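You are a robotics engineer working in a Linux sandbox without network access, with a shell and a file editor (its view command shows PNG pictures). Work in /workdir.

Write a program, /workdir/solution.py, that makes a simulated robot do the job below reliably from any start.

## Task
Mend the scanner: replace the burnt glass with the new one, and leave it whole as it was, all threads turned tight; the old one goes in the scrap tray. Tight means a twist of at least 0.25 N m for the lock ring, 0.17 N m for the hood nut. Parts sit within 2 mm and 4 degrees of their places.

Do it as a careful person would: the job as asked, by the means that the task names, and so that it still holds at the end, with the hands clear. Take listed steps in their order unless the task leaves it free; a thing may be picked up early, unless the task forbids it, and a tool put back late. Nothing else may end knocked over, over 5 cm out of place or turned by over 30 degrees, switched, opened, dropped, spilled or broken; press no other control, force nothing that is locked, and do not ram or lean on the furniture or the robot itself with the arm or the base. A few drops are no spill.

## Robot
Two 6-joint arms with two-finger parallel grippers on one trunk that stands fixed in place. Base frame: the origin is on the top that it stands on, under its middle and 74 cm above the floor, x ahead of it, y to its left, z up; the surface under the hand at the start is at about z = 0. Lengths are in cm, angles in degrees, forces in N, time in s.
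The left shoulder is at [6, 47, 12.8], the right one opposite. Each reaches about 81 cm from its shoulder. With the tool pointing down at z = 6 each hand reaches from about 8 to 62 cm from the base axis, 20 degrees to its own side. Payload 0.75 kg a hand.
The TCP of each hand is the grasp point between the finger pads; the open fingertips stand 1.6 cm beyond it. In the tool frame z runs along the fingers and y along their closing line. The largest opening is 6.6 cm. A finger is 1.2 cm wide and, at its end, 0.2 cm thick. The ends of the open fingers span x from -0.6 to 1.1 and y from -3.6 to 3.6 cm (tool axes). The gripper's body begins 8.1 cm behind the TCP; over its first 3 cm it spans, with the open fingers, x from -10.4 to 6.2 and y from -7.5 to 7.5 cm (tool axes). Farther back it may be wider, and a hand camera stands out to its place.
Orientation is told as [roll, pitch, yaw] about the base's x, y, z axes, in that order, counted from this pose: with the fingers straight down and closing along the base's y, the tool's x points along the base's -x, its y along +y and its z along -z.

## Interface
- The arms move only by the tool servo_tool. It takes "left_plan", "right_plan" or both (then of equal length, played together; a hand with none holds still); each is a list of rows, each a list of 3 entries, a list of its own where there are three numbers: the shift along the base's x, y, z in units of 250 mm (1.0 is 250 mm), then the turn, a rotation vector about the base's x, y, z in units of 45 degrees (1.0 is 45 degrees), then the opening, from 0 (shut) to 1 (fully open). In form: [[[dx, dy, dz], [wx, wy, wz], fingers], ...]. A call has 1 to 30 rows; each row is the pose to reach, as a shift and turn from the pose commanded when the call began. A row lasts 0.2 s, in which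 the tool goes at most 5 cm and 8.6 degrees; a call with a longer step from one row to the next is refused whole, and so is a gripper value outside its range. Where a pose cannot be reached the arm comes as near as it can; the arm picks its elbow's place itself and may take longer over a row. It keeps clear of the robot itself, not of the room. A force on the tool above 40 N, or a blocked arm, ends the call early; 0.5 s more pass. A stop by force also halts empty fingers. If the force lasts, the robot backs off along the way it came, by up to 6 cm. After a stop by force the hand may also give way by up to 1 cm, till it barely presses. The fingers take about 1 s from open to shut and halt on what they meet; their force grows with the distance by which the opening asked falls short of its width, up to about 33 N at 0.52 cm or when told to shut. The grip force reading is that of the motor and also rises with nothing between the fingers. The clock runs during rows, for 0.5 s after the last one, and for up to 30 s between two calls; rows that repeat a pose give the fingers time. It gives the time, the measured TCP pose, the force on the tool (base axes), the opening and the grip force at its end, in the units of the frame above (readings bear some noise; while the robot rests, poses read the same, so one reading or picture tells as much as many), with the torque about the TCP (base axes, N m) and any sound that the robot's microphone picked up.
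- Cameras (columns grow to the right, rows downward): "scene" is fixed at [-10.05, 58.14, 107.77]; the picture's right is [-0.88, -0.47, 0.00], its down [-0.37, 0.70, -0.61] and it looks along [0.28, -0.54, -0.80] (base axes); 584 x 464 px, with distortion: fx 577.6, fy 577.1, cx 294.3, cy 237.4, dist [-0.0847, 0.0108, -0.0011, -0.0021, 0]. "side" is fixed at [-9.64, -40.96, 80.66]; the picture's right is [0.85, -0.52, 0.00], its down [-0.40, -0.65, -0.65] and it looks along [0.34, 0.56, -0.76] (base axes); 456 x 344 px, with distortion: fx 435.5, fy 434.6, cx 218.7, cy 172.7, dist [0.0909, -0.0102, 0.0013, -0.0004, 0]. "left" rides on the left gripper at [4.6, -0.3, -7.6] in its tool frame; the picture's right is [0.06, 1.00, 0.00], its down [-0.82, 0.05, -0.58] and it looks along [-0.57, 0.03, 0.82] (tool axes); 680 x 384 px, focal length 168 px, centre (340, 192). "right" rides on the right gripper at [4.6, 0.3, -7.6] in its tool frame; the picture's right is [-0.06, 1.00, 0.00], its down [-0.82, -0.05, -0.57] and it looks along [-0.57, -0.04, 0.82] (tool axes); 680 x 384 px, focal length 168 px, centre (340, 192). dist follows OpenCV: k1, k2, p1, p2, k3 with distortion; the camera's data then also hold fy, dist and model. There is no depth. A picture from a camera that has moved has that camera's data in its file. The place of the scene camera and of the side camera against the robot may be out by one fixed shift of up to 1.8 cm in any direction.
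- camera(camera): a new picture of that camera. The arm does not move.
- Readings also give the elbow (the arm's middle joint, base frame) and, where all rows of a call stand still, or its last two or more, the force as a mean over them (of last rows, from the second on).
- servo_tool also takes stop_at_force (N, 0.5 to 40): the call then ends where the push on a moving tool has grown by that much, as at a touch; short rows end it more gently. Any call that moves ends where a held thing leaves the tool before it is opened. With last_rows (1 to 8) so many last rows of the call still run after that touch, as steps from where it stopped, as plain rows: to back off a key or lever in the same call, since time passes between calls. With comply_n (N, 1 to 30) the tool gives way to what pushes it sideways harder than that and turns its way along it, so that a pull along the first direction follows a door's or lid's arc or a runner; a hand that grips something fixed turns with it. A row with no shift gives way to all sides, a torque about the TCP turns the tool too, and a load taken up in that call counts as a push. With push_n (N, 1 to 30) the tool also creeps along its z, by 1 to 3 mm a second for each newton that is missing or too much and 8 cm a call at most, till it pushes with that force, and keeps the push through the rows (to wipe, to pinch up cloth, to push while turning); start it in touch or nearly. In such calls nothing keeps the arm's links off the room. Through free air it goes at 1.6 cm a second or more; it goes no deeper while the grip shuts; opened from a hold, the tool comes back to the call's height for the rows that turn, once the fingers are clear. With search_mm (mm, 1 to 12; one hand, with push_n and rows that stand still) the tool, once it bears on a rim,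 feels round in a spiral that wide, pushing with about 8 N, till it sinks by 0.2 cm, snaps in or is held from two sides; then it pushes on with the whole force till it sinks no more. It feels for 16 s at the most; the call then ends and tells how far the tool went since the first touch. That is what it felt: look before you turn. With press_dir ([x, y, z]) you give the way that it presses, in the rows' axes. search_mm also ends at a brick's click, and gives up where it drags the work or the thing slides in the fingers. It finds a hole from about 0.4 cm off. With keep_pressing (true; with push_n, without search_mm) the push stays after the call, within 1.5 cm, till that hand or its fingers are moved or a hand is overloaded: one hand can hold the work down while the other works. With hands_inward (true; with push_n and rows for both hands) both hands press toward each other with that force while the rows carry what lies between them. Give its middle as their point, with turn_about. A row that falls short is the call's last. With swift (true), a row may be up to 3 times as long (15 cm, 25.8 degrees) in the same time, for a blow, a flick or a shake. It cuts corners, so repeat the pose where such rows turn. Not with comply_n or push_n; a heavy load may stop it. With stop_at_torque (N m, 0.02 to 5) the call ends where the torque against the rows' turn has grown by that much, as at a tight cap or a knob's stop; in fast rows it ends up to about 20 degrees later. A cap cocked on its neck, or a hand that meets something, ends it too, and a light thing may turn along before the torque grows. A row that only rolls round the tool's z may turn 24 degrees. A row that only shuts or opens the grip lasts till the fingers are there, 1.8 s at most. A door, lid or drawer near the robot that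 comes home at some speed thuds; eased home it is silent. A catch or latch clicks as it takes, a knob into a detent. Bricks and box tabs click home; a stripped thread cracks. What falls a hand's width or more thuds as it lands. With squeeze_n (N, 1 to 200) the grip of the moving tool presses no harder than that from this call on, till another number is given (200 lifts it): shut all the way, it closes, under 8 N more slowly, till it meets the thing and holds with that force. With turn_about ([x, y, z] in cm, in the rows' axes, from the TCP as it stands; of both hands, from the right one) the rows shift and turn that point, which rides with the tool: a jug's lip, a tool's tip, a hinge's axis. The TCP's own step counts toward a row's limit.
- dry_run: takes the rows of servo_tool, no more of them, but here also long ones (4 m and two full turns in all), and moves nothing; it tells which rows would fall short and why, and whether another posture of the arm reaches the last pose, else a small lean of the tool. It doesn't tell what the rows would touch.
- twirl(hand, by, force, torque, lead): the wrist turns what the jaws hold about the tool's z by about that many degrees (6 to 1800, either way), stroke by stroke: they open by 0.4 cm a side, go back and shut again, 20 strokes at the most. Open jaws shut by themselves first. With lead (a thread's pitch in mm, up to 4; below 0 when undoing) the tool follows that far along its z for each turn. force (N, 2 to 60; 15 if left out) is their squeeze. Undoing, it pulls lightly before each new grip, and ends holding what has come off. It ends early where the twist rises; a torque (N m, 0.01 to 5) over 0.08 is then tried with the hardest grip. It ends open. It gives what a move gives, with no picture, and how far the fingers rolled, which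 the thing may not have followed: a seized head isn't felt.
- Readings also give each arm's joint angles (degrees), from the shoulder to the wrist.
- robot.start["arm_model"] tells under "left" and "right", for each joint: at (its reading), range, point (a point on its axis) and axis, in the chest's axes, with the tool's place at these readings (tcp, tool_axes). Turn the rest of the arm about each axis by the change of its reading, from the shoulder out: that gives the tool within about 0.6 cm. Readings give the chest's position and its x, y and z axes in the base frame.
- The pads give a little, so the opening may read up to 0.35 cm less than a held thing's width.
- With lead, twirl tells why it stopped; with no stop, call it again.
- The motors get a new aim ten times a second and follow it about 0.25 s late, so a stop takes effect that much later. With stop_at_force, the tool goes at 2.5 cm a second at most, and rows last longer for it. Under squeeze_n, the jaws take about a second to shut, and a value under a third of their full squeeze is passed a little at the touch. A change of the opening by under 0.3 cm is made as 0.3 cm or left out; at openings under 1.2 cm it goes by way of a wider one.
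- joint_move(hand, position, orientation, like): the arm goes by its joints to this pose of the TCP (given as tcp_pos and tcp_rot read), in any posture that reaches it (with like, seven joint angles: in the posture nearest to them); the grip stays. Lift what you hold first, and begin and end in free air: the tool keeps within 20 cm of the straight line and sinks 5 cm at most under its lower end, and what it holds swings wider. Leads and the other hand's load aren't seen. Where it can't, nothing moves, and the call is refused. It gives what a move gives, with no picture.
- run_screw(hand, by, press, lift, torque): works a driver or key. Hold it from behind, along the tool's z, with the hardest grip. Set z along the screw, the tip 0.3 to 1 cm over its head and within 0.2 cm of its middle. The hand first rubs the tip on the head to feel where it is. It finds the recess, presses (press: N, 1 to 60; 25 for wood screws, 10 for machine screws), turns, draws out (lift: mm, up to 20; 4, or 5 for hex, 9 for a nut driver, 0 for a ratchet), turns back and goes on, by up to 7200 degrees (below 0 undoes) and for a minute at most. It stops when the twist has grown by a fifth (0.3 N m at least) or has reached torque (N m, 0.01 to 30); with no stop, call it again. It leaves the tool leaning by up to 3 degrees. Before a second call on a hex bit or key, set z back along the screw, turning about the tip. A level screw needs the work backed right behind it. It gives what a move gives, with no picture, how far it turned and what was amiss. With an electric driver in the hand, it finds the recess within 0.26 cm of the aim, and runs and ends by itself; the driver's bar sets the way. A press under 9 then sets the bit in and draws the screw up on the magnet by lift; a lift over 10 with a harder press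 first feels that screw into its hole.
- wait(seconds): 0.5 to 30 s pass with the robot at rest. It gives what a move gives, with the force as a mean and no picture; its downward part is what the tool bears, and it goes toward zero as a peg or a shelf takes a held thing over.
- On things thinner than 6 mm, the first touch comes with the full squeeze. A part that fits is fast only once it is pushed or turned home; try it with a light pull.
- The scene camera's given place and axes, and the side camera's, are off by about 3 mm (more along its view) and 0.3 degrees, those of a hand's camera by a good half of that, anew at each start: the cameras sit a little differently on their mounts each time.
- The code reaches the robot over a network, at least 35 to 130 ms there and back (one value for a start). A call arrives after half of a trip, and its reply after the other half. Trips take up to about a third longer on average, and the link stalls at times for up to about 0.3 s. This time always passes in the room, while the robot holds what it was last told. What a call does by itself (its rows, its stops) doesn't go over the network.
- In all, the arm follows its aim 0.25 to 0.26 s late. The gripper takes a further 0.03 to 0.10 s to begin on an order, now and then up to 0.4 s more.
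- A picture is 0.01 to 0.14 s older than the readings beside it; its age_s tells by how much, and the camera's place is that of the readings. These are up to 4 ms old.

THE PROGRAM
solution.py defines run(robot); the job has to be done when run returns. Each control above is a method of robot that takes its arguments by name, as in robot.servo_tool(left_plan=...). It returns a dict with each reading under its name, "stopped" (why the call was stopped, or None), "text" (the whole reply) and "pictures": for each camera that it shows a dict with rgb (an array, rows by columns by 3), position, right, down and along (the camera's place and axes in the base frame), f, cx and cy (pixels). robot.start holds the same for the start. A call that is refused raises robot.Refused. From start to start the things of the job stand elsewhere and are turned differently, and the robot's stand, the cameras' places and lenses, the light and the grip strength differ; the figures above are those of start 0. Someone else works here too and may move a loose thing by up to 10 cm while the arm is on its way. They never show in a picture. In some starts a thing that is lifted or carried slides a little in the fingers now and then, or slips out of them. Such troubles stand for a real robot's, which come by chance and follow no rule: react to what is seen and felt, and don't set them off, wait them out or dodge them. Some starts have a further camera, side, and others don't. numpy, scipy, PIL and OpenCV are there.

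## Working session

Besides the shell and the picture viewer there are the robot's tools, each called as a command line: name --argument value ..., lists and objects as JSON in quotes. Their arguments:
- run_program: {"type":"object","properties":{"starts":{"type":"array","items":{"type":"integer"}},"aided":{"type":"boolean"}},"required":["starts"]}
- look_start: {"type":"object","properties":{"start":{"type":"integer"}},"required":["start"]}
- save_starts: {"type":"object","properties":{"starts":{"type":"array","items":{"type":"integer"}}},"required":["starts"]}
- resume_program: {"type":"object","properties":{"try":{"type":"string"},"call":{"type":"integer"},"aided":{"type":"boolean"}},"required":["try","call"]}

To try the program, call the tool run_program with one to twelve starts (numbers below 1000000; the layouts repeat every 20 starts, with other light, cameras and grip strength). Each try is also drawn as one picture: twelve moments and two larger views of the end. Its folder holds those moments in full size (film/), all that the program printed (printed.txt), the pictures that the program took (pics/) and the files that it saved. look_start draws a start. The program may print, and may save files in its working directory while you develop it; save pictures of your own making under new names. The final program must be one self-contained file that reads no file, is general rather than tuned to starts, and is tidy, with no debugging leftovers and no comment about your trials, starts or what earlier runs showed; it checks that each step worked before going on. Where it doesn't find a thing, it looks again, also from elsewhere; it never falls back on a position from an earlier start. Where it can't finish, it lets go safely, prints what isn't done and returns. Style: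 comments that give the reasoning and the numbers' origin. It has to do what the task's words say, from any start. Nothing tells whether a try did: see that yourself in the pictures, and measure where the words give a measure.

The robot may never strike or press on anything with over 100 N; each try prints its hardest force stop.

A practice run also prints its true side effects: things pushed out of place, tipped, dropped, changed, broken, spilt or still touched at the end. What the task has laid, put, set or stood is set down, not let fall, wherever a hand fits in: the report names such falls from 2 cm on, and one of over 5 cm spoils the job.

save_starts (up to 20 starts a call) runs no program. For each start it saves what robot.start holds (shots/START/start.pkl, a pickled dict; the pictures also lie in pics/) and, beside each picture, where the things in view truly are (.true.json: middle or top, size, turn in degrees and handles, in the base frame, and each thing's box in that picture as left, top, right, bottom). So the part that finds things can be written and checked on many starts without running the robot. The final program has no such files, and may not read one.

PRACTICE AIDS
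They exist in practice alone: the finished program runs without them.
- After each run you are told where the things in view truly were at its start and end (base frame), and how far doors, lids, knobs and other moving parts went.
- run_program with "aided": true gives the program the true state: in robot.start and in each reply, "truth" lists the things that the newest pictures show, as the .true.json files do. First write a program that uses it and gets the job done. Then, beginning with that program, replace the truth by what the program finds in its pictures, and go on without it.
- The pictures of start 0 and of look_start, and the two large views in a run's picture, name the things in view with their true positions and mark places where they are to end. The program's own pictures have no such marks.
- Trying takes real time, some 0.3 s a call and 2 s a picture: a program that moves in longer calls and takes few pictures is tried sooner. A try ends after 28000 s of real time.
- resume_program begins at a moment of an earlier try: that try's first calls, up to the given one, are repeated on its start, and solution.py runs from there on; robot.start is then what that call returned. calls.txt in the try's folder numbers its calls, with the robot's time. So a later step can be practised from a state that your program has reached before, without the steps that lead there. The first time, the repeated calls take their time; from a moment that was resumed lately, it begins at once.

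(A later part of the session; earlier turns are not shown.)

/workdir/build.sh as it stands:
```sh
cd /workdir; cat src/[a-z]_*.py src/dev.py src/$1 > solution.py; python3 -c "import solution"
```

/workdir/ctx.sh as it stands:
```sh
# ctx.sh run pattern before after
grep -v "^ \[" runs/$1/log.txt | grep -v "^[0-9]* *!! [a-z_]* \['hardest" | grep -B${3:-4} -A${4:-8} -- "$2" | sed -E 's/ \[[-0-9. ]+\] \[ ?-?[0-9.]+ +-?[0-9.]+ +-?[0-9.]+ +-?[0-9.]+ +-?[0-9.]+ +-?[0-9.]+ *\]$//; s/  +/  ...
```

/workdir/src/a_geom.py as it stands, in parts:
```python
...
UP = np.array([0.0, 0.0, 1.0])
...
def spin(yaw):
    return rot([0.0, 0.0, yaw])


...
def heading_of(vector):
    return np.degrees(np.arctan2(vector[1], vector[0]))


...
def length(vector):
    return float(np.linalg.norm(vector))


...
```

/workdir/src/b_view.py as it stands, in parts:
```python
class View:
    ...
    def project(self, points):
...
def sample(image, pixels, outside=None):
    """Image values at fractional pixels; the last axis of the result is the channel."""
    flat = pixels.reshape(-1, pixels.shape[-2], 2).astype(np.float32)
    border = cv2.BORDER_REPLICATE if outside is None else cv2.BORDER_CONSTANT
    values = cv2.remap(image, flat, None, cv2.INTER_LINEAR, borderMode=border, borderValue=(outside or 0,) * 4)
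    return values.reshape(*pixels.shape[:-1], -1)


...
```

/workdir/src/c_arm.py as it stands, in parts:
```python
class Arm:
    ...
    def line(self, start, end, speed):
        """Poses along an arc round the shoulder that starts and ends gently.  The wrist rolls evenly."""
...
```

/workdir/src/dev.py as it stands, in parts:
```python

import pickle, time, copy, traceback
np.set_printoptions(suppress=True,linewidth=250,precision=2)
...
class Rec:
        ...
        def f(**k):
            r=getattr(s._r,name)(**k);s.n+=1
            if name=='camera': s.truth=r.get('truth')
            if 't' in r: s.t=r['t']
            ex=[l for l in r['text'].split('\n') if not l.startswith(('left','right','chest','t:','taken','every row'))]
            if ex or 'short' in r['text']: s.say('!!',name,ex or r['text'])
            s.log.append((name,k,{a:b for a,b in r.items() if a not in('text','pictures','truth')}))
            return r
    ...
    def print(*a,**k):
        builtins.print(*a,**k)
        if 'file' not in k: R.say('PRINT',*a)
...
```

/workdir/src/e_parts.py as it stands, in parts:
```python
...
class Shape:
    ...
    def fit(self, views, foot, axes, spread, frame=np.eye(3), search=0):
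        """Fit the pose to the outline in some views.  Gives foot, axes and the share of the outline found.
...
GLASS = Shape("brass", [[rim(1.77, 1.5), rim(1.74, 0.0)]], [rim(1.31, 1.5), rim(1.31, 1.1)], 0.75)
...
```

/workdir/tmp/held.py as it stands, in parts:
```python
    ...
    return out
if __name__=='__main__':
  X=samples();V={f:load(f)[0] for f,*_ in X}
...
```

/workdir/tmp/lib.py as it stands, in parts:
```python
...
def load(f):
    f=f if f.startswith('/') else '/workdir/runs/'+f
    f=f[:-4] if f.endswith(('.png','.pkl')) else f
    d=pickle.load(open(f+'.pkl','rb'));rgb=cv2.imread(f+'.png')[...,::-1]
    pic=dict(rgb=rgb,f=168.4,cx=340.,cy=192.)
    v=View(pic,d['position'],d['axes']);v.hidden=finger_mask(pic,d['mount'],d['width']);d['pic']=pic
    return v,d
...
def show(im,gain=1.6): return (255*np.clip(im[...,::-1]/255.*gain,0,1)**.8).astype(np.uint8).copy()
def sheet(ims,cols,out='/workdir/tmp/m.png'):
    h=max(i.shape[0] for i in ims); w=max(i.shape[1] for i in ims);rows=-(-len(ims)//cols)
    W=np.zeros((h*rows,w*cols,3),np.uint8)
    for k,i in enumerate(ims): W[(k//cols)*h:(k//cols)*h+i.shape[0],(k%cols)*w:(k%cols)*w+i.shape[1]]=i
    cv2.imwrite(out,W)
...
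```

```bash
cd /workdir; ./ctx.sh 022_start9 "=====" 0 400 260 | grep -v "travel\|^[0-9]* *see [0-9] [lr] " | head -150
```

```text
0 ===== new glass 0 t=446.0 real=0
2 pick l new glass t=450.6 real=4
5 behold [13.01 32.7 -0.04] 0.0 0.0 rel [-1.11 27.71 -0.04] TRUE [13. 32.7 0.8] tilt 0 yaw 48.0
8 behold [12.97 32.66 -0.05] 0.0 -0.0 rel [-1.15 27.67 -0.05] TRUE [13. 32.7 0.8] tilt 0 yaw 48.0
11 grip 0.0 l [13.56 32.1 1.53] [ 0.2 38. -44.7] F [-0.9 1.8 0.2] T 0.0 w 3.46
13 see 0 tip [-0.33 -0. 1.83] hold [35.25 0.03] mid [12.96 32.71 2.96] rel [-1.16 27.72 2.96] TRUE [13. 32.8 3. ] tilt 0 yaw 48.0
13 park l t=464.3 real=15
19 see 0 tip [-0.28 0.01 1.69] hold [35. -0.] mid [18.73 28.24 4.01] rel [ 4.51 23.12 4.01] TRUE [18.6 27.8 3.9] tilt 89 yaw -45.0
19 set_down l [18. 27.5 0. ] -135.0 t=474.6 real=26
23 lower True [17.93 27.48 1.85] rel [ 3.69 22.37 1.85] [0.8 2.6 8.5]
24 grip 5.2 l [18.99 28.55 2.67] [ 1.1 -52.7 -136.4] F [-0.2 -0.3 -0.3] T 0.0 w 5.18
25 EXPECT new glass [18.47 28.01 1.84] [ 0.71 0.7 -0. ]
28 examine l new glass t=482.2 real=32
34 FAILED Traceback (most recent call last):
 File "solution.py", line 1865, in g
 try: r=f(s,*a,**k)
 ~^^^^^^^^^^
 File "solution.py", line 1590, in examine
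 views.append(self.room.without(self.see(), self.room.doubles(part)))
 ~~~~~~~~~~~~~~~~~^^^^^^^^^^^^^^^^^^^^^^^^^^^^^^^^^^^^^
 File "solution.py", line 1001, in without
 masked, mask = copy(view), np.zeros_like(view.hidden)
 ~~~~^^^^^^
TypeError: 'module' object is not callable. Did you mean: 'copy.copy(...)'?

34 recover l t=486.9 real=36
35 recover r t=489.0 real=37
35 ===== seal ring 0 t=489.0 real=37
35 pick l seal ring t=489.0 real=37
39 behold [25.54 19.73 -0.22] 0.1 105.3 rel [11.12 14.45 -0.22] TRUE [25.5 19.4 0.5] tilt 0 yaw 13.0
40 settle off [-0.02 0.12 0.03]
41 behold [25.52 19.72 -0.32] 0.1 105.3 rel [11.1 14.44 -0.32] TRUE [25.5 19.4 0.5] tilt 0 yaw 13.0
48 grip 0.0 l [26.43 19.22 1.22] [ 0.1 37.4 -59.3] F [3.8 1.3 3.9] T -0.01 w 4.0
50 see 0 tip [-0.22 -0. 1.78] hold [34.69 -0.13] mid [25.65 20. 2.03] rel [11.24 14.72 2.03] TRUE [25.6 19.7 2.3] tilt 1 yaw 14.0
50 park l t=510.4 real=54
56 see 0 tip [-0.23 0.02 1.83] hold [34.84 0.15] mid [30.19 49.15 4.48] rel [16.44 43.76 4.48] TRUE [30.6 48.2 4.6] tilt 89 yaw 15.0
56 set_down l [30. 48.5 0. ] -75.0 t=519.3 real=67
62 lower True [30.04 48.49 1.76] rel [16.29 43.09 1.76] [-0.2 0.5 11.1]
63 grip 5.6 l [29.59 50.01 2.72] [ 1.2 -52.4 -75.7] F [0.8 0.8 0.1] T 0.05 w 5.6
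64 EXPECT seal ring [29.91 48.97 1.76] [-0.26 0.96 0. ]
67 examine l seal ring t=529.1 real=78
73 FAILED Traceback (most recent call last):
 File "solution.py", line 1865, in g
 try: r=f(s,*a,**k)
 ~^^^^^^^^^^
 File "solution.py", line 1590, in examine
 views.append(self.room.without(self.see(), self.room.doubles(part)))
 ~~~~~~~~~~~~~~~~~^^^^^^^^^^^^^^^^^^^^^^^^^^^^^^^^^^^^^
 File "solution.py", line 1001, in without
 masked, mask = copy(view), np.zeros_like(view.hidden)
 ~~~~^^^^^^
TypeError: 'module' object is not callable. Did you mean: 'copy.copy(...)'?

73 recover l t=533.8 real=82
74 recover r t=535.8 real=83
74 ===== hood nut 0 t=535.8 real=83
74 pick l hood nut t=535.8 real=83
78 behold [15. 20.68 0.06] 0.0 8.8 rel [ 0.6 15.65 0.06] TRUE [15.3 21. 1.4] tilt 0 yaw -9.0
79 settle off [-0.11 -0.07 0.1 ]
80 behold [14.97 20.74 0.06] 0.0 8.8 rel [ 0.58 15.7 0.06] TRUE [15.3 21. 1.4] tilt 0 yaw -9.0
82 grip 0.0 l [14.05 20.94 2.87] [ -0. 37.9 164.8] F [-0.3 -0.1 -0.5] T -0.03 w 2.25
84 see 0 tip [-1. 0.01 2.88] hold [35.22 0.06] mid [14.99 20.63 3.72] rel [ 0.59 15.59 3.72] TRUE [15.3 20.9 3.7] tilt 1 yaw -9.0
84 park l t=550.4 real=94
91 see 0 tip [-0.99 0. 2.76] hold [35.31 0.26] mid [ 1.52 24.61 3.53] rel [-12.78 19.88 3.53] TRUE [ 2.2 24.9 3.4] tilt 90 yaw -110.0
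91 set_down l [ 3. 24.5 0. ] -15.0 t=570.6 real=117
96 lower True [ 3.1 24.45 1.22] rel [-11.21 19.69 1.22] [-2.3 1.9 14.8]
97 grip 3.8 l [ 0.4 25.13 2.11] [ -0.4 -53. -14.8] F [-0.8 0.2 -0.8] T 0.0 w 3.85
98 EXPECT hood nut [ 1.75 24.82 1.2 ] [-0.96 0.26 -0.02]
101 examine l hood nut t=578.9 real=125
109 FAILED Traceback (most recent call last):
 File "solution.py", line 1865, in g
 try: r=f(s,*a,**k)
 ~^^^^^^^^^^
 File "solution.py", line 1590, in examine
 views.append(self.room.without(self.see(), self.room.doubles(part)))
 ~~~~~~~~~~~~~~~~~^^^^^^^^^^^^^^^^^^^^^^^^^^^^^^^^^^^^^
 File "solution.py", line 1001, in without
 masked, mask = copy(view), np.zeros_like(view.hidden)
 ~~~~^^^^^^
TypeError: 'module' object is not callable. Did you mean: 'copy.copy(...)'?

109 recover l t=593.9 real=136
110 recover r t=596.0 real=138
110 ===== lock ring 0 t=596.0 real=138
111 pick l lock ring t=596.0 real=138
114 behold [ 2.64 16.72 0.05] 0.0 71.2 rel [-11.84 11.97 0.05] TRUE [ 3. 17.1 1.3] tilt 0 yaw 176.0
116 behold [ 2.6 16.75 0. ] 0.1 71.3 rel [-11.88 12. 0. ] TRUE [ 3. 17.1 1.3] tilt 0 yaw 176.0
121 grip 0.0 l [ 1.8 16.49 1.91] [ 0.1 38.4 -165. ] F [-0.7 -0.8 0.1] T 0.01 w 5.3
123 see 0 tip [-0.55 0.01 2.03] hold [35.03 -0.19] mid [ 2.57 16.7 3.47] rel [-11.92 11.95 3.47] TRUE [ 3. 17. 3.5] tilt 0 yaw 176.0
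123 park l t=609.4 real=150
124 !! dry_run left hand would fall short: row 10, 11, 12, 13, 14, 15, 16 (row 10: joint 5 at its end (1 is at the shoulder); short by 0.4 cm and 15.0 degrees; another posture of the arm reaches the last pose)
130 see 0 tip [-0.57 0.01 2.06] hold [35.03 -0.08] mid [ 0.31 16.59 4.89] rel [-14.17 11.9 4.89] TRUE [ 0.7 16.9 4.9] tilt 90 yaw -75.0
130 set_down l [ 1.5 17. 0. ] 15.0 t=628.9 real=172
135 lower True [ 1.44 17.02 2.72] rel [-13.04 12.3 2.72] [-1.4 1.7 8.8]
136 grip 6.6 l [-0.46 16.51 3.55] [ -1.2 -52. 16. ] F [ 0.3 -0.9 0.2] T 0.02 w 6.6
137 EXPECT lock ring [ 0.23 16.7 2.73] [-0.97 -0.26 0.01]
140 examine l lock ring t=637.8 real=180
148 FAILED Traceback (most recent call last):
 File "solution.py", line 1865, in g
 try: r=f(s,*a,**k)
 ~^^^^^^^^^^
 File "solution.py", line 1590, in examine
 views.append(self.room.without(self.see(), self.room.doubles(part)))
 ~~~~~~~~~~~~~~~~~^^^^^^^^^^^^^^^^^^^^^^^^^^^^^^^^^^^^^
 File "solution.py", line 1001, in without
 masked, mask = copy(view), np.zeros_like(view.hidden)
 ~~~~^^^^^^
TypeError: 'module' object is not callable. Did you mean: 'copy.copy(...)'?

148 recover l t=653.3 real=191
149 recover r t=655.3 real=192
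```

```bash
cd /workdir; sed -i 's/^import pickle, time, copy, traceback/import pickle, time, traceback/' src/dev.py; ./build.sh e8.py
```

```text
(no output)
```

resume_program --try "018_start9" --call 260 --aided true

```text
start 9: the program ran to its end; ended at 939 s after 341 calls; force stops 0; side effects: none; picture: runs/023_start9/film.png
truly, at the start (base frame, cm): new glass middle [13.0, 32.7, 0.8], turned 48.0 degrees; air hood middle [14.5, 5.0, 9.4], turned -90.0 degrees; lock ring middle [14.5, 5.0, 8.3], turned -90.0 degrees; hood nut middle [14.5, 12.0, 8.0], turned -90.0 degrees; hood nut middle [14.5, -2.0, 8.0], turned -90.0 degrees; burnt glass middle [14.5, 5.0, 8.0], turned -90.0 degrees; scrap tray top [25.9, -21.2, 0.4], turned -92.0 degrees; leaflet middle [43.0, 20.2, 13.3], turned -87.0 degrees; scrap tray middle [25.9, -21.2, 1.3], turned -92.0 degrees
truly, at the end (base frame, cm): new glass middle [21.2, 27.8, 1.8], turned -32.0 degrees; seal ring middle [30.1, 48.0, 2.1], turned 14.0 degrees; air hood middle [26.7, 4.4, 3.2], turned -77.0 degrees; lock ring middle [-0.9, 15.5, 2.7], turned -91.0 degrees; hood nut middle [0.8, 24.8, 1.4], turned -43.0 degrees; hood nut middle [11.7, -13.3, 1.4], turned 27.0 degrees; burnt glass middle [26.1, -21.2, 1.2], turned -90.0 degrees; scrap tray top [26.0, -21.1, 0.4], turned -92.0 degrees; scrap tray middle [26.0, -21.1, 1.3], turned -92.0 degrees; leaflet middle [43.0, 20.2, 13.3], turned -87.0 degrees
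```

```bash
cd /workdir; ./ctx.sh 023_start9 "=====" 0 400 200 | grep -v "travel\|^[0-9]* *see [0-9] [lr] \|^ *File\|^ *~\|^ try\|^$\|recover\|set_down\| park \|examine l" | head -150
```

```text
0 ===== new glass 0 t=446.0 real=0
2 pick l new glass t=450.6 real=3
5 behold [13.01 32.7 -0.03] 0.0 0.1 rel [-1.11 27.7 -0.03] TRUE [13. 32.7 0.8] tilt 0 yaw 48.0
6 settle off [-0.05 0.12 -0.06]
7 behold [12.95 32.66 -0.07] 0.0 0.0 rel [-1.17 27.67 -0.07] TRUE [13. 32.7 0.8] tilt 0 yaw 48.0
9 grip 0.0 l [13.66 32.11 1.51] [ -0. 37.8 -45. ] F [ 0.3 -0.8 0.3] T -0.03 w 3.49
11 see 0 tip [-0.26 -0. 1.8 ] hold [35.02 -0.03] mid [13.02 32.8 2.96] rel [-1.09 27.8 2.96] TRUE [13.1 32.8 3. ] tilt 0 yaw 48.0
17 see 0 tip [-0.23 0.01 1.72] hold [34.86 -0.05] mid [18.48 28.19 4.01] rel [ 4.26 23.07 4.01] TRUE [18.4 27.7 3.9] tilt 89 yaw -45.0
22 lower True [17.99 27.42 1.77] rel [ 3.75 22.31 1.77] [0.4 1.1 9.6]
23 grip 5.2 l [19.14 28.51 2.58] [ 1. -52.7 -135.5] F [ 0.6 -0.8 0.2] T 0.0 w 5.19
24 EXPECT new glass [18.51 27.95 1.77] [ 0.7 0.71 -0.01]
39 identify 0.81 1.3
39 examined [18.6 27.53 1.83] [-0.72 -0.69 0.01] 89.3 43.5 TRUE [18.6 27.4 1.8] tilt 90 yaw -46.0
39 WRONG WAY ROUND
39 ===== new glass 1 t=497.0 real=42
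40 pick l new glass t=497.0 real=44
44 behold [17.84 26.74 1.81] 90.3 44.2 rel [ 3.58 21.63 1.81] TRUE [18.6 27.4 1.8] tilt 90 yaw -46.0
46 behold [17.8 26.74 1.79] 89.3 44.8 rel [ 3.54 21.63 1.79] TRUE [18.6 27.4 1.8] tilt 90 yaw -46.0
50 grip 0.0 l [17.73 26.7 2.34] [ 0.2 38.1 -135.1] F [ 0. -0.1 -0.6] T 0.01 w 3.48
52 see 0 tip [-0.33 0.01 0.55] hold [46. -0.69] mid [18.41 27.31 4.05] rel [ 4.16 22.19 4.05] TRUE [18.6 27.4 4.1] tilt 90 yaw -46.0
57 see 0 tip [-0.33 0. 0.56] hold [46.08 -0.48] mid [17.88 27.91 2.84] rel [ 3.65 22.8 2.84] TRUE [17.9 27.6 2.9] tilt 178 yaw -53.0
63 lower True [18.01 27.56 1.58] rel [ 3.77 22.45 1.58] [ 0.3 3.7 10. ]
64 grip 5.2 l [18.48 28.01 1.67] [ 0. -52.8 -134.8] F [-0.3 1.1 0.2] T 0.0 w 5.17
65 EXPECT new glass [18.01 27.57 0.83] [ 0.01 0.02 -1. ]
80 identify 0.82 1.4
80 examined [18.1 27.31 0.74] [-0.04 0.02 1. ] 2.8 3.6 TRUE [18.1 27.3 0.8] tilt 180 yaw -54.0
80 WRONG WAY ROUND
80 ===== up again
82 pick l new glass t=549.6 real=87
85 behold [18.11 27.64 1.57] 176.9 3.6 rel [ 3.87 22.53 1.57] TRUE [18.1 27.3 0.8] tilt 180 yaw -54.0
87 behold [18.12 27.62 1.56] 176.7 3.5 rel [ 3.88 22.51 1.56] TRUE [18.1 27.3 0.8] tilt 180 yaw -54.0
94 grip 0.0 l [18.4 28.33 1.51] [-0.2 37.7 60.3] F [-1.9 4.6 9. ] T -0.13 w 3.49
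96 see 0 tip [0.68 0.01 0.61] hold [-35.3 -0.03] mid [17.97 27.15 2.9 ] rel [ 3.72 22.04 2.9 ] TRUE [17.9 26.8 2.9] tilt 179 yaw -55.0
103 see 0 tip [0.76 0.01 0.38] hold [-35.35 0.02] mid [19.03 26.45 3.79] rel [ 4.77 21.32 3.79] TRUE [18.9 26. 3.7] tilt 91 yaw 134.0
108 lower True [19.55 27.4 1.79] rel [ 5.31 22.26 1.79] [-0.1 2.8 13.9]
109 grip 5.2 l [19.43 27.32 2.64] [ 0. -52.3 -134.7] F [-1.6 0.4 -0.7] T 0.04 w 5.17
125 identify 0.8 1.2
125 examined [18.92 26.59 1.85] [-0.7 -0.72 0.01] 89.4 46.0 TRUE [18.9 26.5 1.8] tilt 90 yaw 135.0
127 pick l new glass t=612.9 real=148
131 behold [19.35 27.04 1.81] 88.6 45.9 rel [ 5.1 21.9 1.81] TRUE [18.9 26.5 1.8] tilt 90 yaw 135.0
133 behold [19.35 26.98 1.8 ] 88.0 45.5 rel [ 5.1 21.84 1.8 ] TRUE [18.9 26.5 1.8] tilt 90 yaw 135.0
136 grip 0.0 l [18.55 26.25 2.84] [ 0.4 -0.1 -134.2] F [ 0.8 -1.2 0.2] T 0.09 w 3.48
138 see 0 tip [1.01 0.01 1.01] hold [-57.27 -0.04] mid [18.76 26.48 4.17] rel [ 4.5 21.35 4.17] TRUE [18.8 26.5 4.1] tilt 90 yaw 135.0
144 see 0 tip [ 1. -0. 1.02] hold [-57.25 0.52] mid [21.51 28.1 4.22] rel [ 7.28 22.91 4.22] TRUE [21.4 27.9 4.1] tilt 92 yaw -32.0
149 lower True [20.9 27.42 1.8 ] rel [ 6.65 22.25 1.8 ] [0.2 0.1 8.9]
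150 grip 5.2 l [21.42 28.42 2.78] [ 0.2 2.3 59.4] F [ 0.6 -0.3 -1. ] T 0.03 w 5.18
167 identify 0.8 1.3
167 examined [21.29 27.99 1.8 ] [ 0.5 0.86 -0.01] 90.4 -120.2 TRUE [21.2 27.8 1.8] tilt 90 yaw -32.0
167 ===== seal ring 0 t=674.5 real=209
167 pick l seal ring t=674.5 real=209
171 behold [25.52 19.72 -0.23] 0.1 105.2 rel [11.1 14.44 -0.23] TRUE [25.5 19.4 0.5] tilt 0 yaw 13.0
173 behold [25.54 19.74 -0.29] 0.1 105.2 rel [11.12 14.46 -0.29] TRUE [25.5 19.4 0.5] tilt 0 yaw 13.0
175 grip 0.0 l [26. 18.91 1.25] [ 0.1 37.8 -60. ] F [-0.6 0.4 0. ] T -0.01 w 4.0
177 see 0 tip [-0.22 -0. 1.8 ] hold [34.98 -0.01] mid [25.48 19.82 2.26] rel [11.07 14.54 2.26] TRUE [25.4 19.5 2.5] tilt 0 yaw 14.0
183 see 0 tip [-0.24 0.02 1.84] hold [35.13 0.07] mid [29.78 49.17 4.54] rel [16.03 43.79 4.54] TRUE [30.2 48.2 4.7] tilt 89 yaw 14.0
188 lower True [30.03 48.42 1.8 ] rel [16.27 43.03 1.8 ] [-1.8 2.5 8.9]
189 grip 5.6 l [29.67 50.03 2.7 ] [ 1.2 -51.8 -75.7] F [ 0.8 0.8 -2. ] T 0.0 w 5.6
190 EXPECT seal ring [29.9 48.91 1.8 ] [-0.26 0.97 0. ]
205 identify 0.94 1.0
205 examined [29.77 48.8 2.07] [ 0.27 -0.96 -0. ] 90.1 105.9 TRUE [30.1 48. 2.1] tilt 90 yaw 14.0
205 WRONG WAY ROUND
205 ===== seal ring 1 t=724.0 real=262
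205 pick l seal ring None t=724.0 real=262
205 FAILED Traceback (most recent call last):
 self.approach(part, pose)
 (tcp, axes), lean = pose, lean_for(pose[1][2])
TypeError: 'NoneType' object is not subscriptable
206 ===== hood nut 0 t=727.1 real=264
206 pick l hood nut t=727.1 real=264
211 behold [15.01 20.68 0.05] 0.0 8.8 rel [ 0.61 15.64 0.05] TRUE [15.3 21. 1.4] tilt 0 yaw -9.0
214 behold [14.96 20.73 0.05] 0.0 8.8 rel [ 0.57 15.69 0.05] TRUE [15.3 21. 1.4] tilt 0 yaw -9.0
217 grip 0.0 l [14.09 21.01 2.9 ] [ -0.3 37.7 165. ] F [ 0.2 -1.8 0.6] T 0.0 w 2.25
219 see 0 tip [-1.01 0.01 2.75] hold [35.04 -0.12] mid [14.93 20.83 3.81] rel [ 0.54 15.79 3.81] TRUE [15.3 21. 3.7] tilt 0 yaw -10.0
222 !! dry_run left hand would fall short: row 10, 11, 12, 13, 14, 15 (row 10: the arm would meet the robot's body; short by 0.6 cm and 4.0 degrees; another posture of the arm reaches the last pose)
227 see 0 tip [-1.02 0. 2.78] hold [35.16 0.09] mid [ 1.71 24.59 3.4 ] rel [-12.59 19.86 3.4 ] TRUE [ 2.4 24.9 3.3] tilt 89 yaw -111.0
232 lower True [ 3.02 24.48 1.21] rel [-11.29 19.72 1.21] [-0.5 2.8 14.6]
233 grip 3.8 l [ 0.32 25.24 2.12] [ -0.4 -52.4 -14.9] F [-0.2 0. -1. ] T -0.05 w 3.85
234 EXPECT hood nut [ 1.67 24.86 1.21] [-0.96 0.27 -0. ]
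251 identify 0.72 1.0
251 examined [ 2.13 24.83 1.31] [-0.97 0.23 0.03] 88.2 166.6 TRUE [ 2.4 25.3 1.2] tilt 90 yaw -106.0
251 ===== hood nut 1 t=806.7 real=336
252 pick l hood nut t=806.7 real=336
255 behold [ 3.66 24.81 1.24] 88.0 166.0 rel [-10.64 20.04 1.24] TRUE [ 2.4 25.3 1.2] tilt 90 yaw -106.0
256 settle off [ 0.09 -0.11 0.07]
257 weak fit 0.48
257 behold [ 3.6 24.79 1.18] 87.1 165.0 rel [-10.7 20.02 1.18] TRUE [ 2.4 25.3 1.2] tilt 90 yaw -106.0
259 grip 0.0 l [ 2.27 25.23 1.96] [ 0.1 37.9 -14.7] F [ 1.1 -0.4 0.7] T -0.02 w 2.24
261 weak fit 0.42
261 see 0 tip [-1.55 -0.02 -0.15] hold [52.56 0.46] mid [ 2.19 25.34 3.79] rel [-12.09 20.6 3.79] TRUE [ 2.4 25.6 3.5] tilt 90 yaw -106.0
266 see 0 tip [-1.48 -0. -0.19] hold [52.71 0.16] mid [-0.21 25.14 3.78] rel [-14.5 20.45 3.78] TRUE [ 0.9 25.2 3.8] tilt 177 yaw -43.0
272 lower True [-0.05 24.52 3.03] rel [-14.35 19.83 3.03] [-1. 4.2 11.8]
273 grip 3.8 l [-0.71 24.88 1.77] [ -0.8 -52.4 -29.8] F [ 0.8 0. -1. ] T 0.01 w 3.84
274 EXPECT hood nut [-0.36 24.69 1.68] [-0.22 0.12 -0.97]
291 identify 0.66 1.0
291 examined [ 0.37 24.38 0.03] [ 0.07 -0.06 1. ] 5.6 1.9 TRUE [ 0.8 24.8 1.4] tilt 180 yaw -43.0
291 WRONG WAY ROUND
291 ===== up again
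293 pick l hood nut t=861.9 real=375
297 weak fit 0.47
297 behold [ 0.59 24.08 1.46] 174.3 1.9 rel [-13.72 19.37 1.46] TRUE [ 0.8 24.8 1.4] tilt 180 yaw -43.0
298 settle off [-0.11 -0.06 -0.01]
299 weak fit 0.34
299 FAILED Traceback (most recent call last):
 self.behold(part, self.see(), 0.5, 12)
 raise Trouble(f"the {part.name} is not where it was")
<run_path>.Trouble: the hood nut is not where it was
300 ===== lock ring 0 t=877.1 real=386
301 pick l lock ring t=877.1 real=386
304 behold [ 2.63 16.75 0.07] 0.0 71.2 rel [-11.86 12. 0.07] TRUE [ 3. 17.1 1.3] tilt 0 yaw 176.0
306 behold [ 2.59 16.74 0.02] 0.0 71.0 rel [-11.89 11.99 0.02] TRUE [ 3. 17.1 1.3] tilt 0 yaw 176.0
308 grip 0.0 l [ 1.75 16.48 1.9 ] [ 0.2 37.8 -164.8] F [0. 0.1 0.4] T -0.05 w 5.3
310 see 0 tip [-0.48 0.01 2.07] hold [34.51 -0.19] mid [ 2.62 16.8 3.41] rel [-11.86 12.05 3.41] TRUE [ 3. 17.2 3.4] tilt 0 yaw 176.0
311 !! dry_run left hand would fall short: row 11, 12, 13 (row 11: joint 5 at its end (1 is at the shoulder); short by 0.4 cm and 11.0 degrees; another posture of the arm reaches the last pose)
317 see 0 tip [-0.5 0.01 2.1 ] hold [34.55 -0.25] mid [-1.2 15.51 4.86] rel [-15.71 10.85 4.86] TRUE [-0.8 15.9 4.8] tilt 89 yaw -89.0
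322 lower True [-0.02 15.47 2.75] rel [-14.54 10.78 2.75] [-0.8 1.6 9.3]
323 grip 6.6 l [-1.96 15.49 3.67] [ -0.4 -52.7 0.2] F [ 0.5 0.7 -0.5] T -0.05 w 6.6
324 EXPECT lock ring [-1.27 15.47 2.76] [-1. -0. 0.01]
340 identify 0.88 1.5
340 examined [-1.03 15.02 2.83] [-1. -0. -0.01] 90.8 -179.9 TRUE [-0.9 15.5 2.7] tilt 90 yaw -91.0
340 ===== lock ring 1 t=935.5 real=436
340 pick l lock ring None t=935.5 real=436
340 FAILED Traceback (most recent call last):
 self.approach(part, pose)
 (tcp, axes), lean = pose, lean_for(pose[1][2])
TypeError: 'NoneType' object is not subscriptable
```

```bash
cd /workdir/tmp; cat > crop.py <<'EOF'
from lib import *
import re
def crop(f,name,half=45,sc=3,gain=1.8):
    v,d=load(f);c=[t for t in d['truth'] if t['name']==name and 'centre' in t]
    t=min(c,key=lambda t:length(np.array(t['centre'])-v.position));p=np.round(v.project(np.array(t['centre']))).astype(int)
    im=np.pad(v.rgb,((200,200),(200,200),(0,0)))[p[1]+200-half:p[1]+200+half,p[0]+200-half:p[0]+200+half]
    im=cv2.resize(show(im,gain),None,fx=sc,fy=sc,interpolation=cv2.INTER_CUBIC);cv2.putText(im,f"{f[-13:-8]} {t['tilt']}",(3,14),0,.5,(255,255,255));return im
def files(run,a,b): return [f for f in sorted(glob.glob(f'/workdir/runs/{run}/p*_see.pkl')) if a<=int(re.search(r'p(\d+)_see',f).group(1))<=b]
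if __name__=='__main__':
    ims=[crop(f,'new glass') for a,b in((4,8),(25,47),(66,88),(110,134)) for f in files('023_start9',a,b)]
    sheet(ims,6)
EOF
python3 crop.py
```

```text
(no output)
```

View /workdir/tmp/m.png

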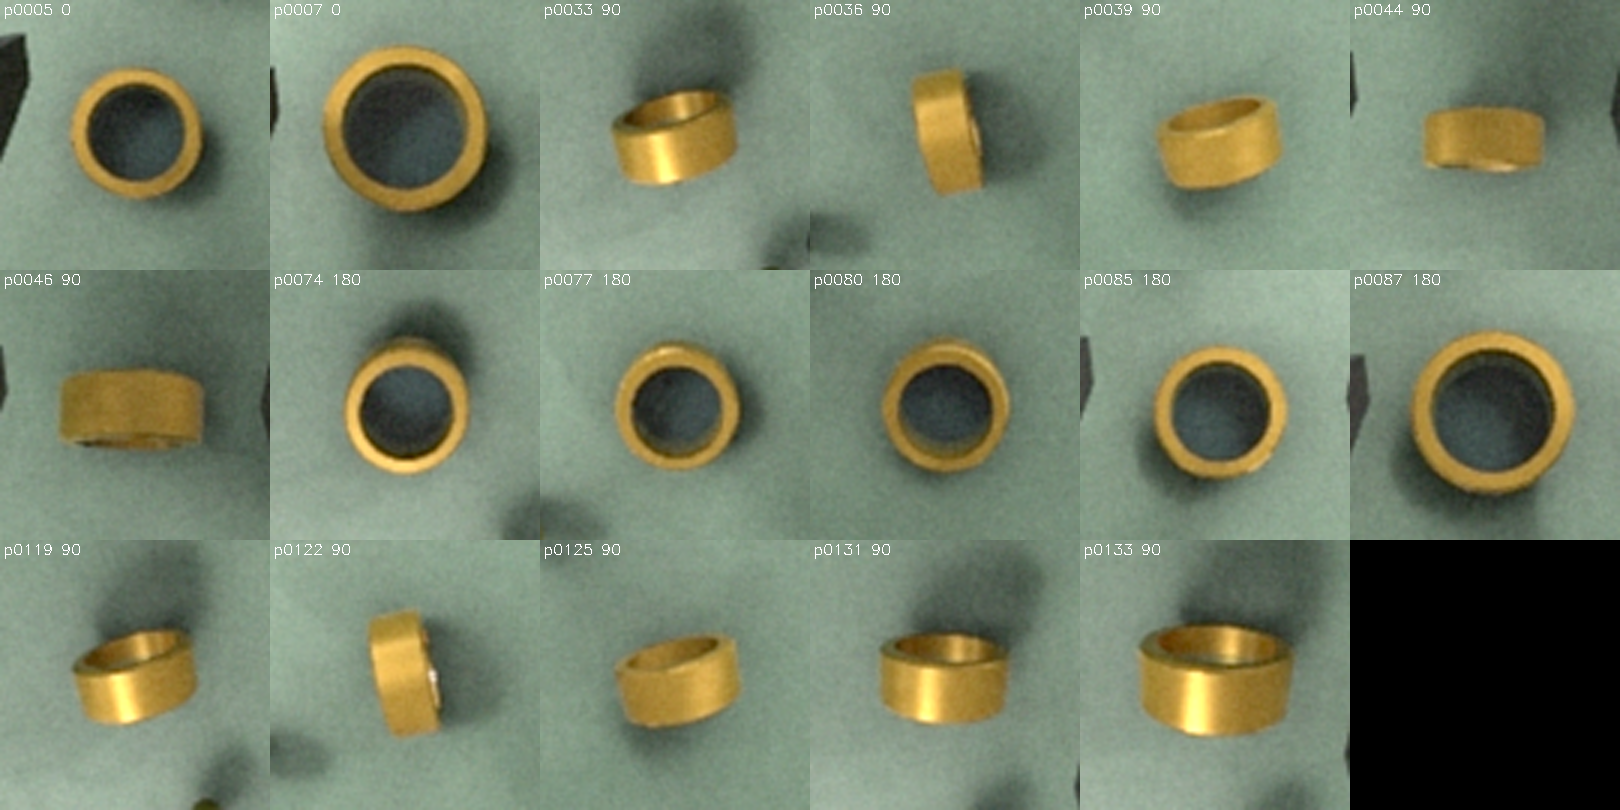

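```bash
cd /workdir/tmp; cat > c2.py <<'EOF'
from crop import *
# oblique views of the upright new glass from earlier runs, and the inverted one
def ang(f):
    v,d=load(f);t=[t for t in d['truth'] if t['name']=='new glass']
    if not t: return None
    t=t[0];r=v.position-np.array(t['centre']);p=v.project(np.array(t['centre']))
    if not(60<p[0]<620 and 50<p[1]<200) or t['centre'][2]>1: return None
    return np.degrees(np.arctan2(length(r[:2]),r[2])),length(r),t['tilt']
L=[(f,ang(f)) for f in sorted(glob.glob('/workdir/runs/023*/p*_see.pkl'))+sorted(glob.glob('/workdir/runs/018*/p*_see.pkl'))]
L=[(f,a) for f,a in L if a and a[1]<19]
inv=[(f,a) for f,a in L if a[2]>170];up=sorted([(f,a) for f,a in L if a[2]<5],key=lambda x:-x[1][0])
print([np.round(a) for f,a in inv]);print([np.round(a) for f,a in up][:30:3])
def prof(f):
    v,d=load(f);t=[t for t in d['truth'] if t['name']=='new glass'][0]
    F,A,found=GLASS.fit([v],np.array(t['centre'])-.75*UP,np.eye(3),[1,1,.2,.5,.5,.1],search=30)
    r=F-v.position;h=heading_of(r)
    P=np.array([[F+spin(h+a)@[1.31,0,z] for a in range(-60,61,2)] for z in np.arange(1.9,-.3,-.02)])
    im=cv2.resize(show(sample(v.rgb,v.project(P)),1.8),None,fx=3,fy=3)
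    for z in(1.5,1,.5,0): cv2.line(im,(0,int((1.9-z)*150)),(12,int((1.9-z)*150)),(255,0,255))
    cv2.putText(im,f"{t['tilt']} {np.degrees(np.arctan2(length(r[:2]),-r[2])):.0f}",(20,14),0,.5,(255,255,255));return im
sheet([prof(f) for f,a in inv[:3]+up[:15:3]],8,'/workdir/tmp/m2.png')
ims=[crop(f,n,60,2) for n,a,b in(('seal ring',191,205),('hood nut',235,257),('hood nut',275,299),('lock ring',325,340)) for f in files('023_start9',a,b)]
sheet(ims,6)
EOF
python3 c2.py
```

```text
[array([ 17.,  16., 180.]), array([ 17.,  17., 180.]), array([ 16.,  16., 180.]), array([  8.,  15., 180.]), array([ 11.,  12., 180.])]
[array([49., 16.,  0.]), array([38., 16.,  0.]), array([26., 12.,  0.]), array([25., 12.,  0.]), array([24., 12.,  0.]), array([22., 11.,  0.]), array([21., 15.,  0.]), array([17., 15.,  0.]), array([15., 15.,  0.]), array([ 5., 15.,  0.])]
```

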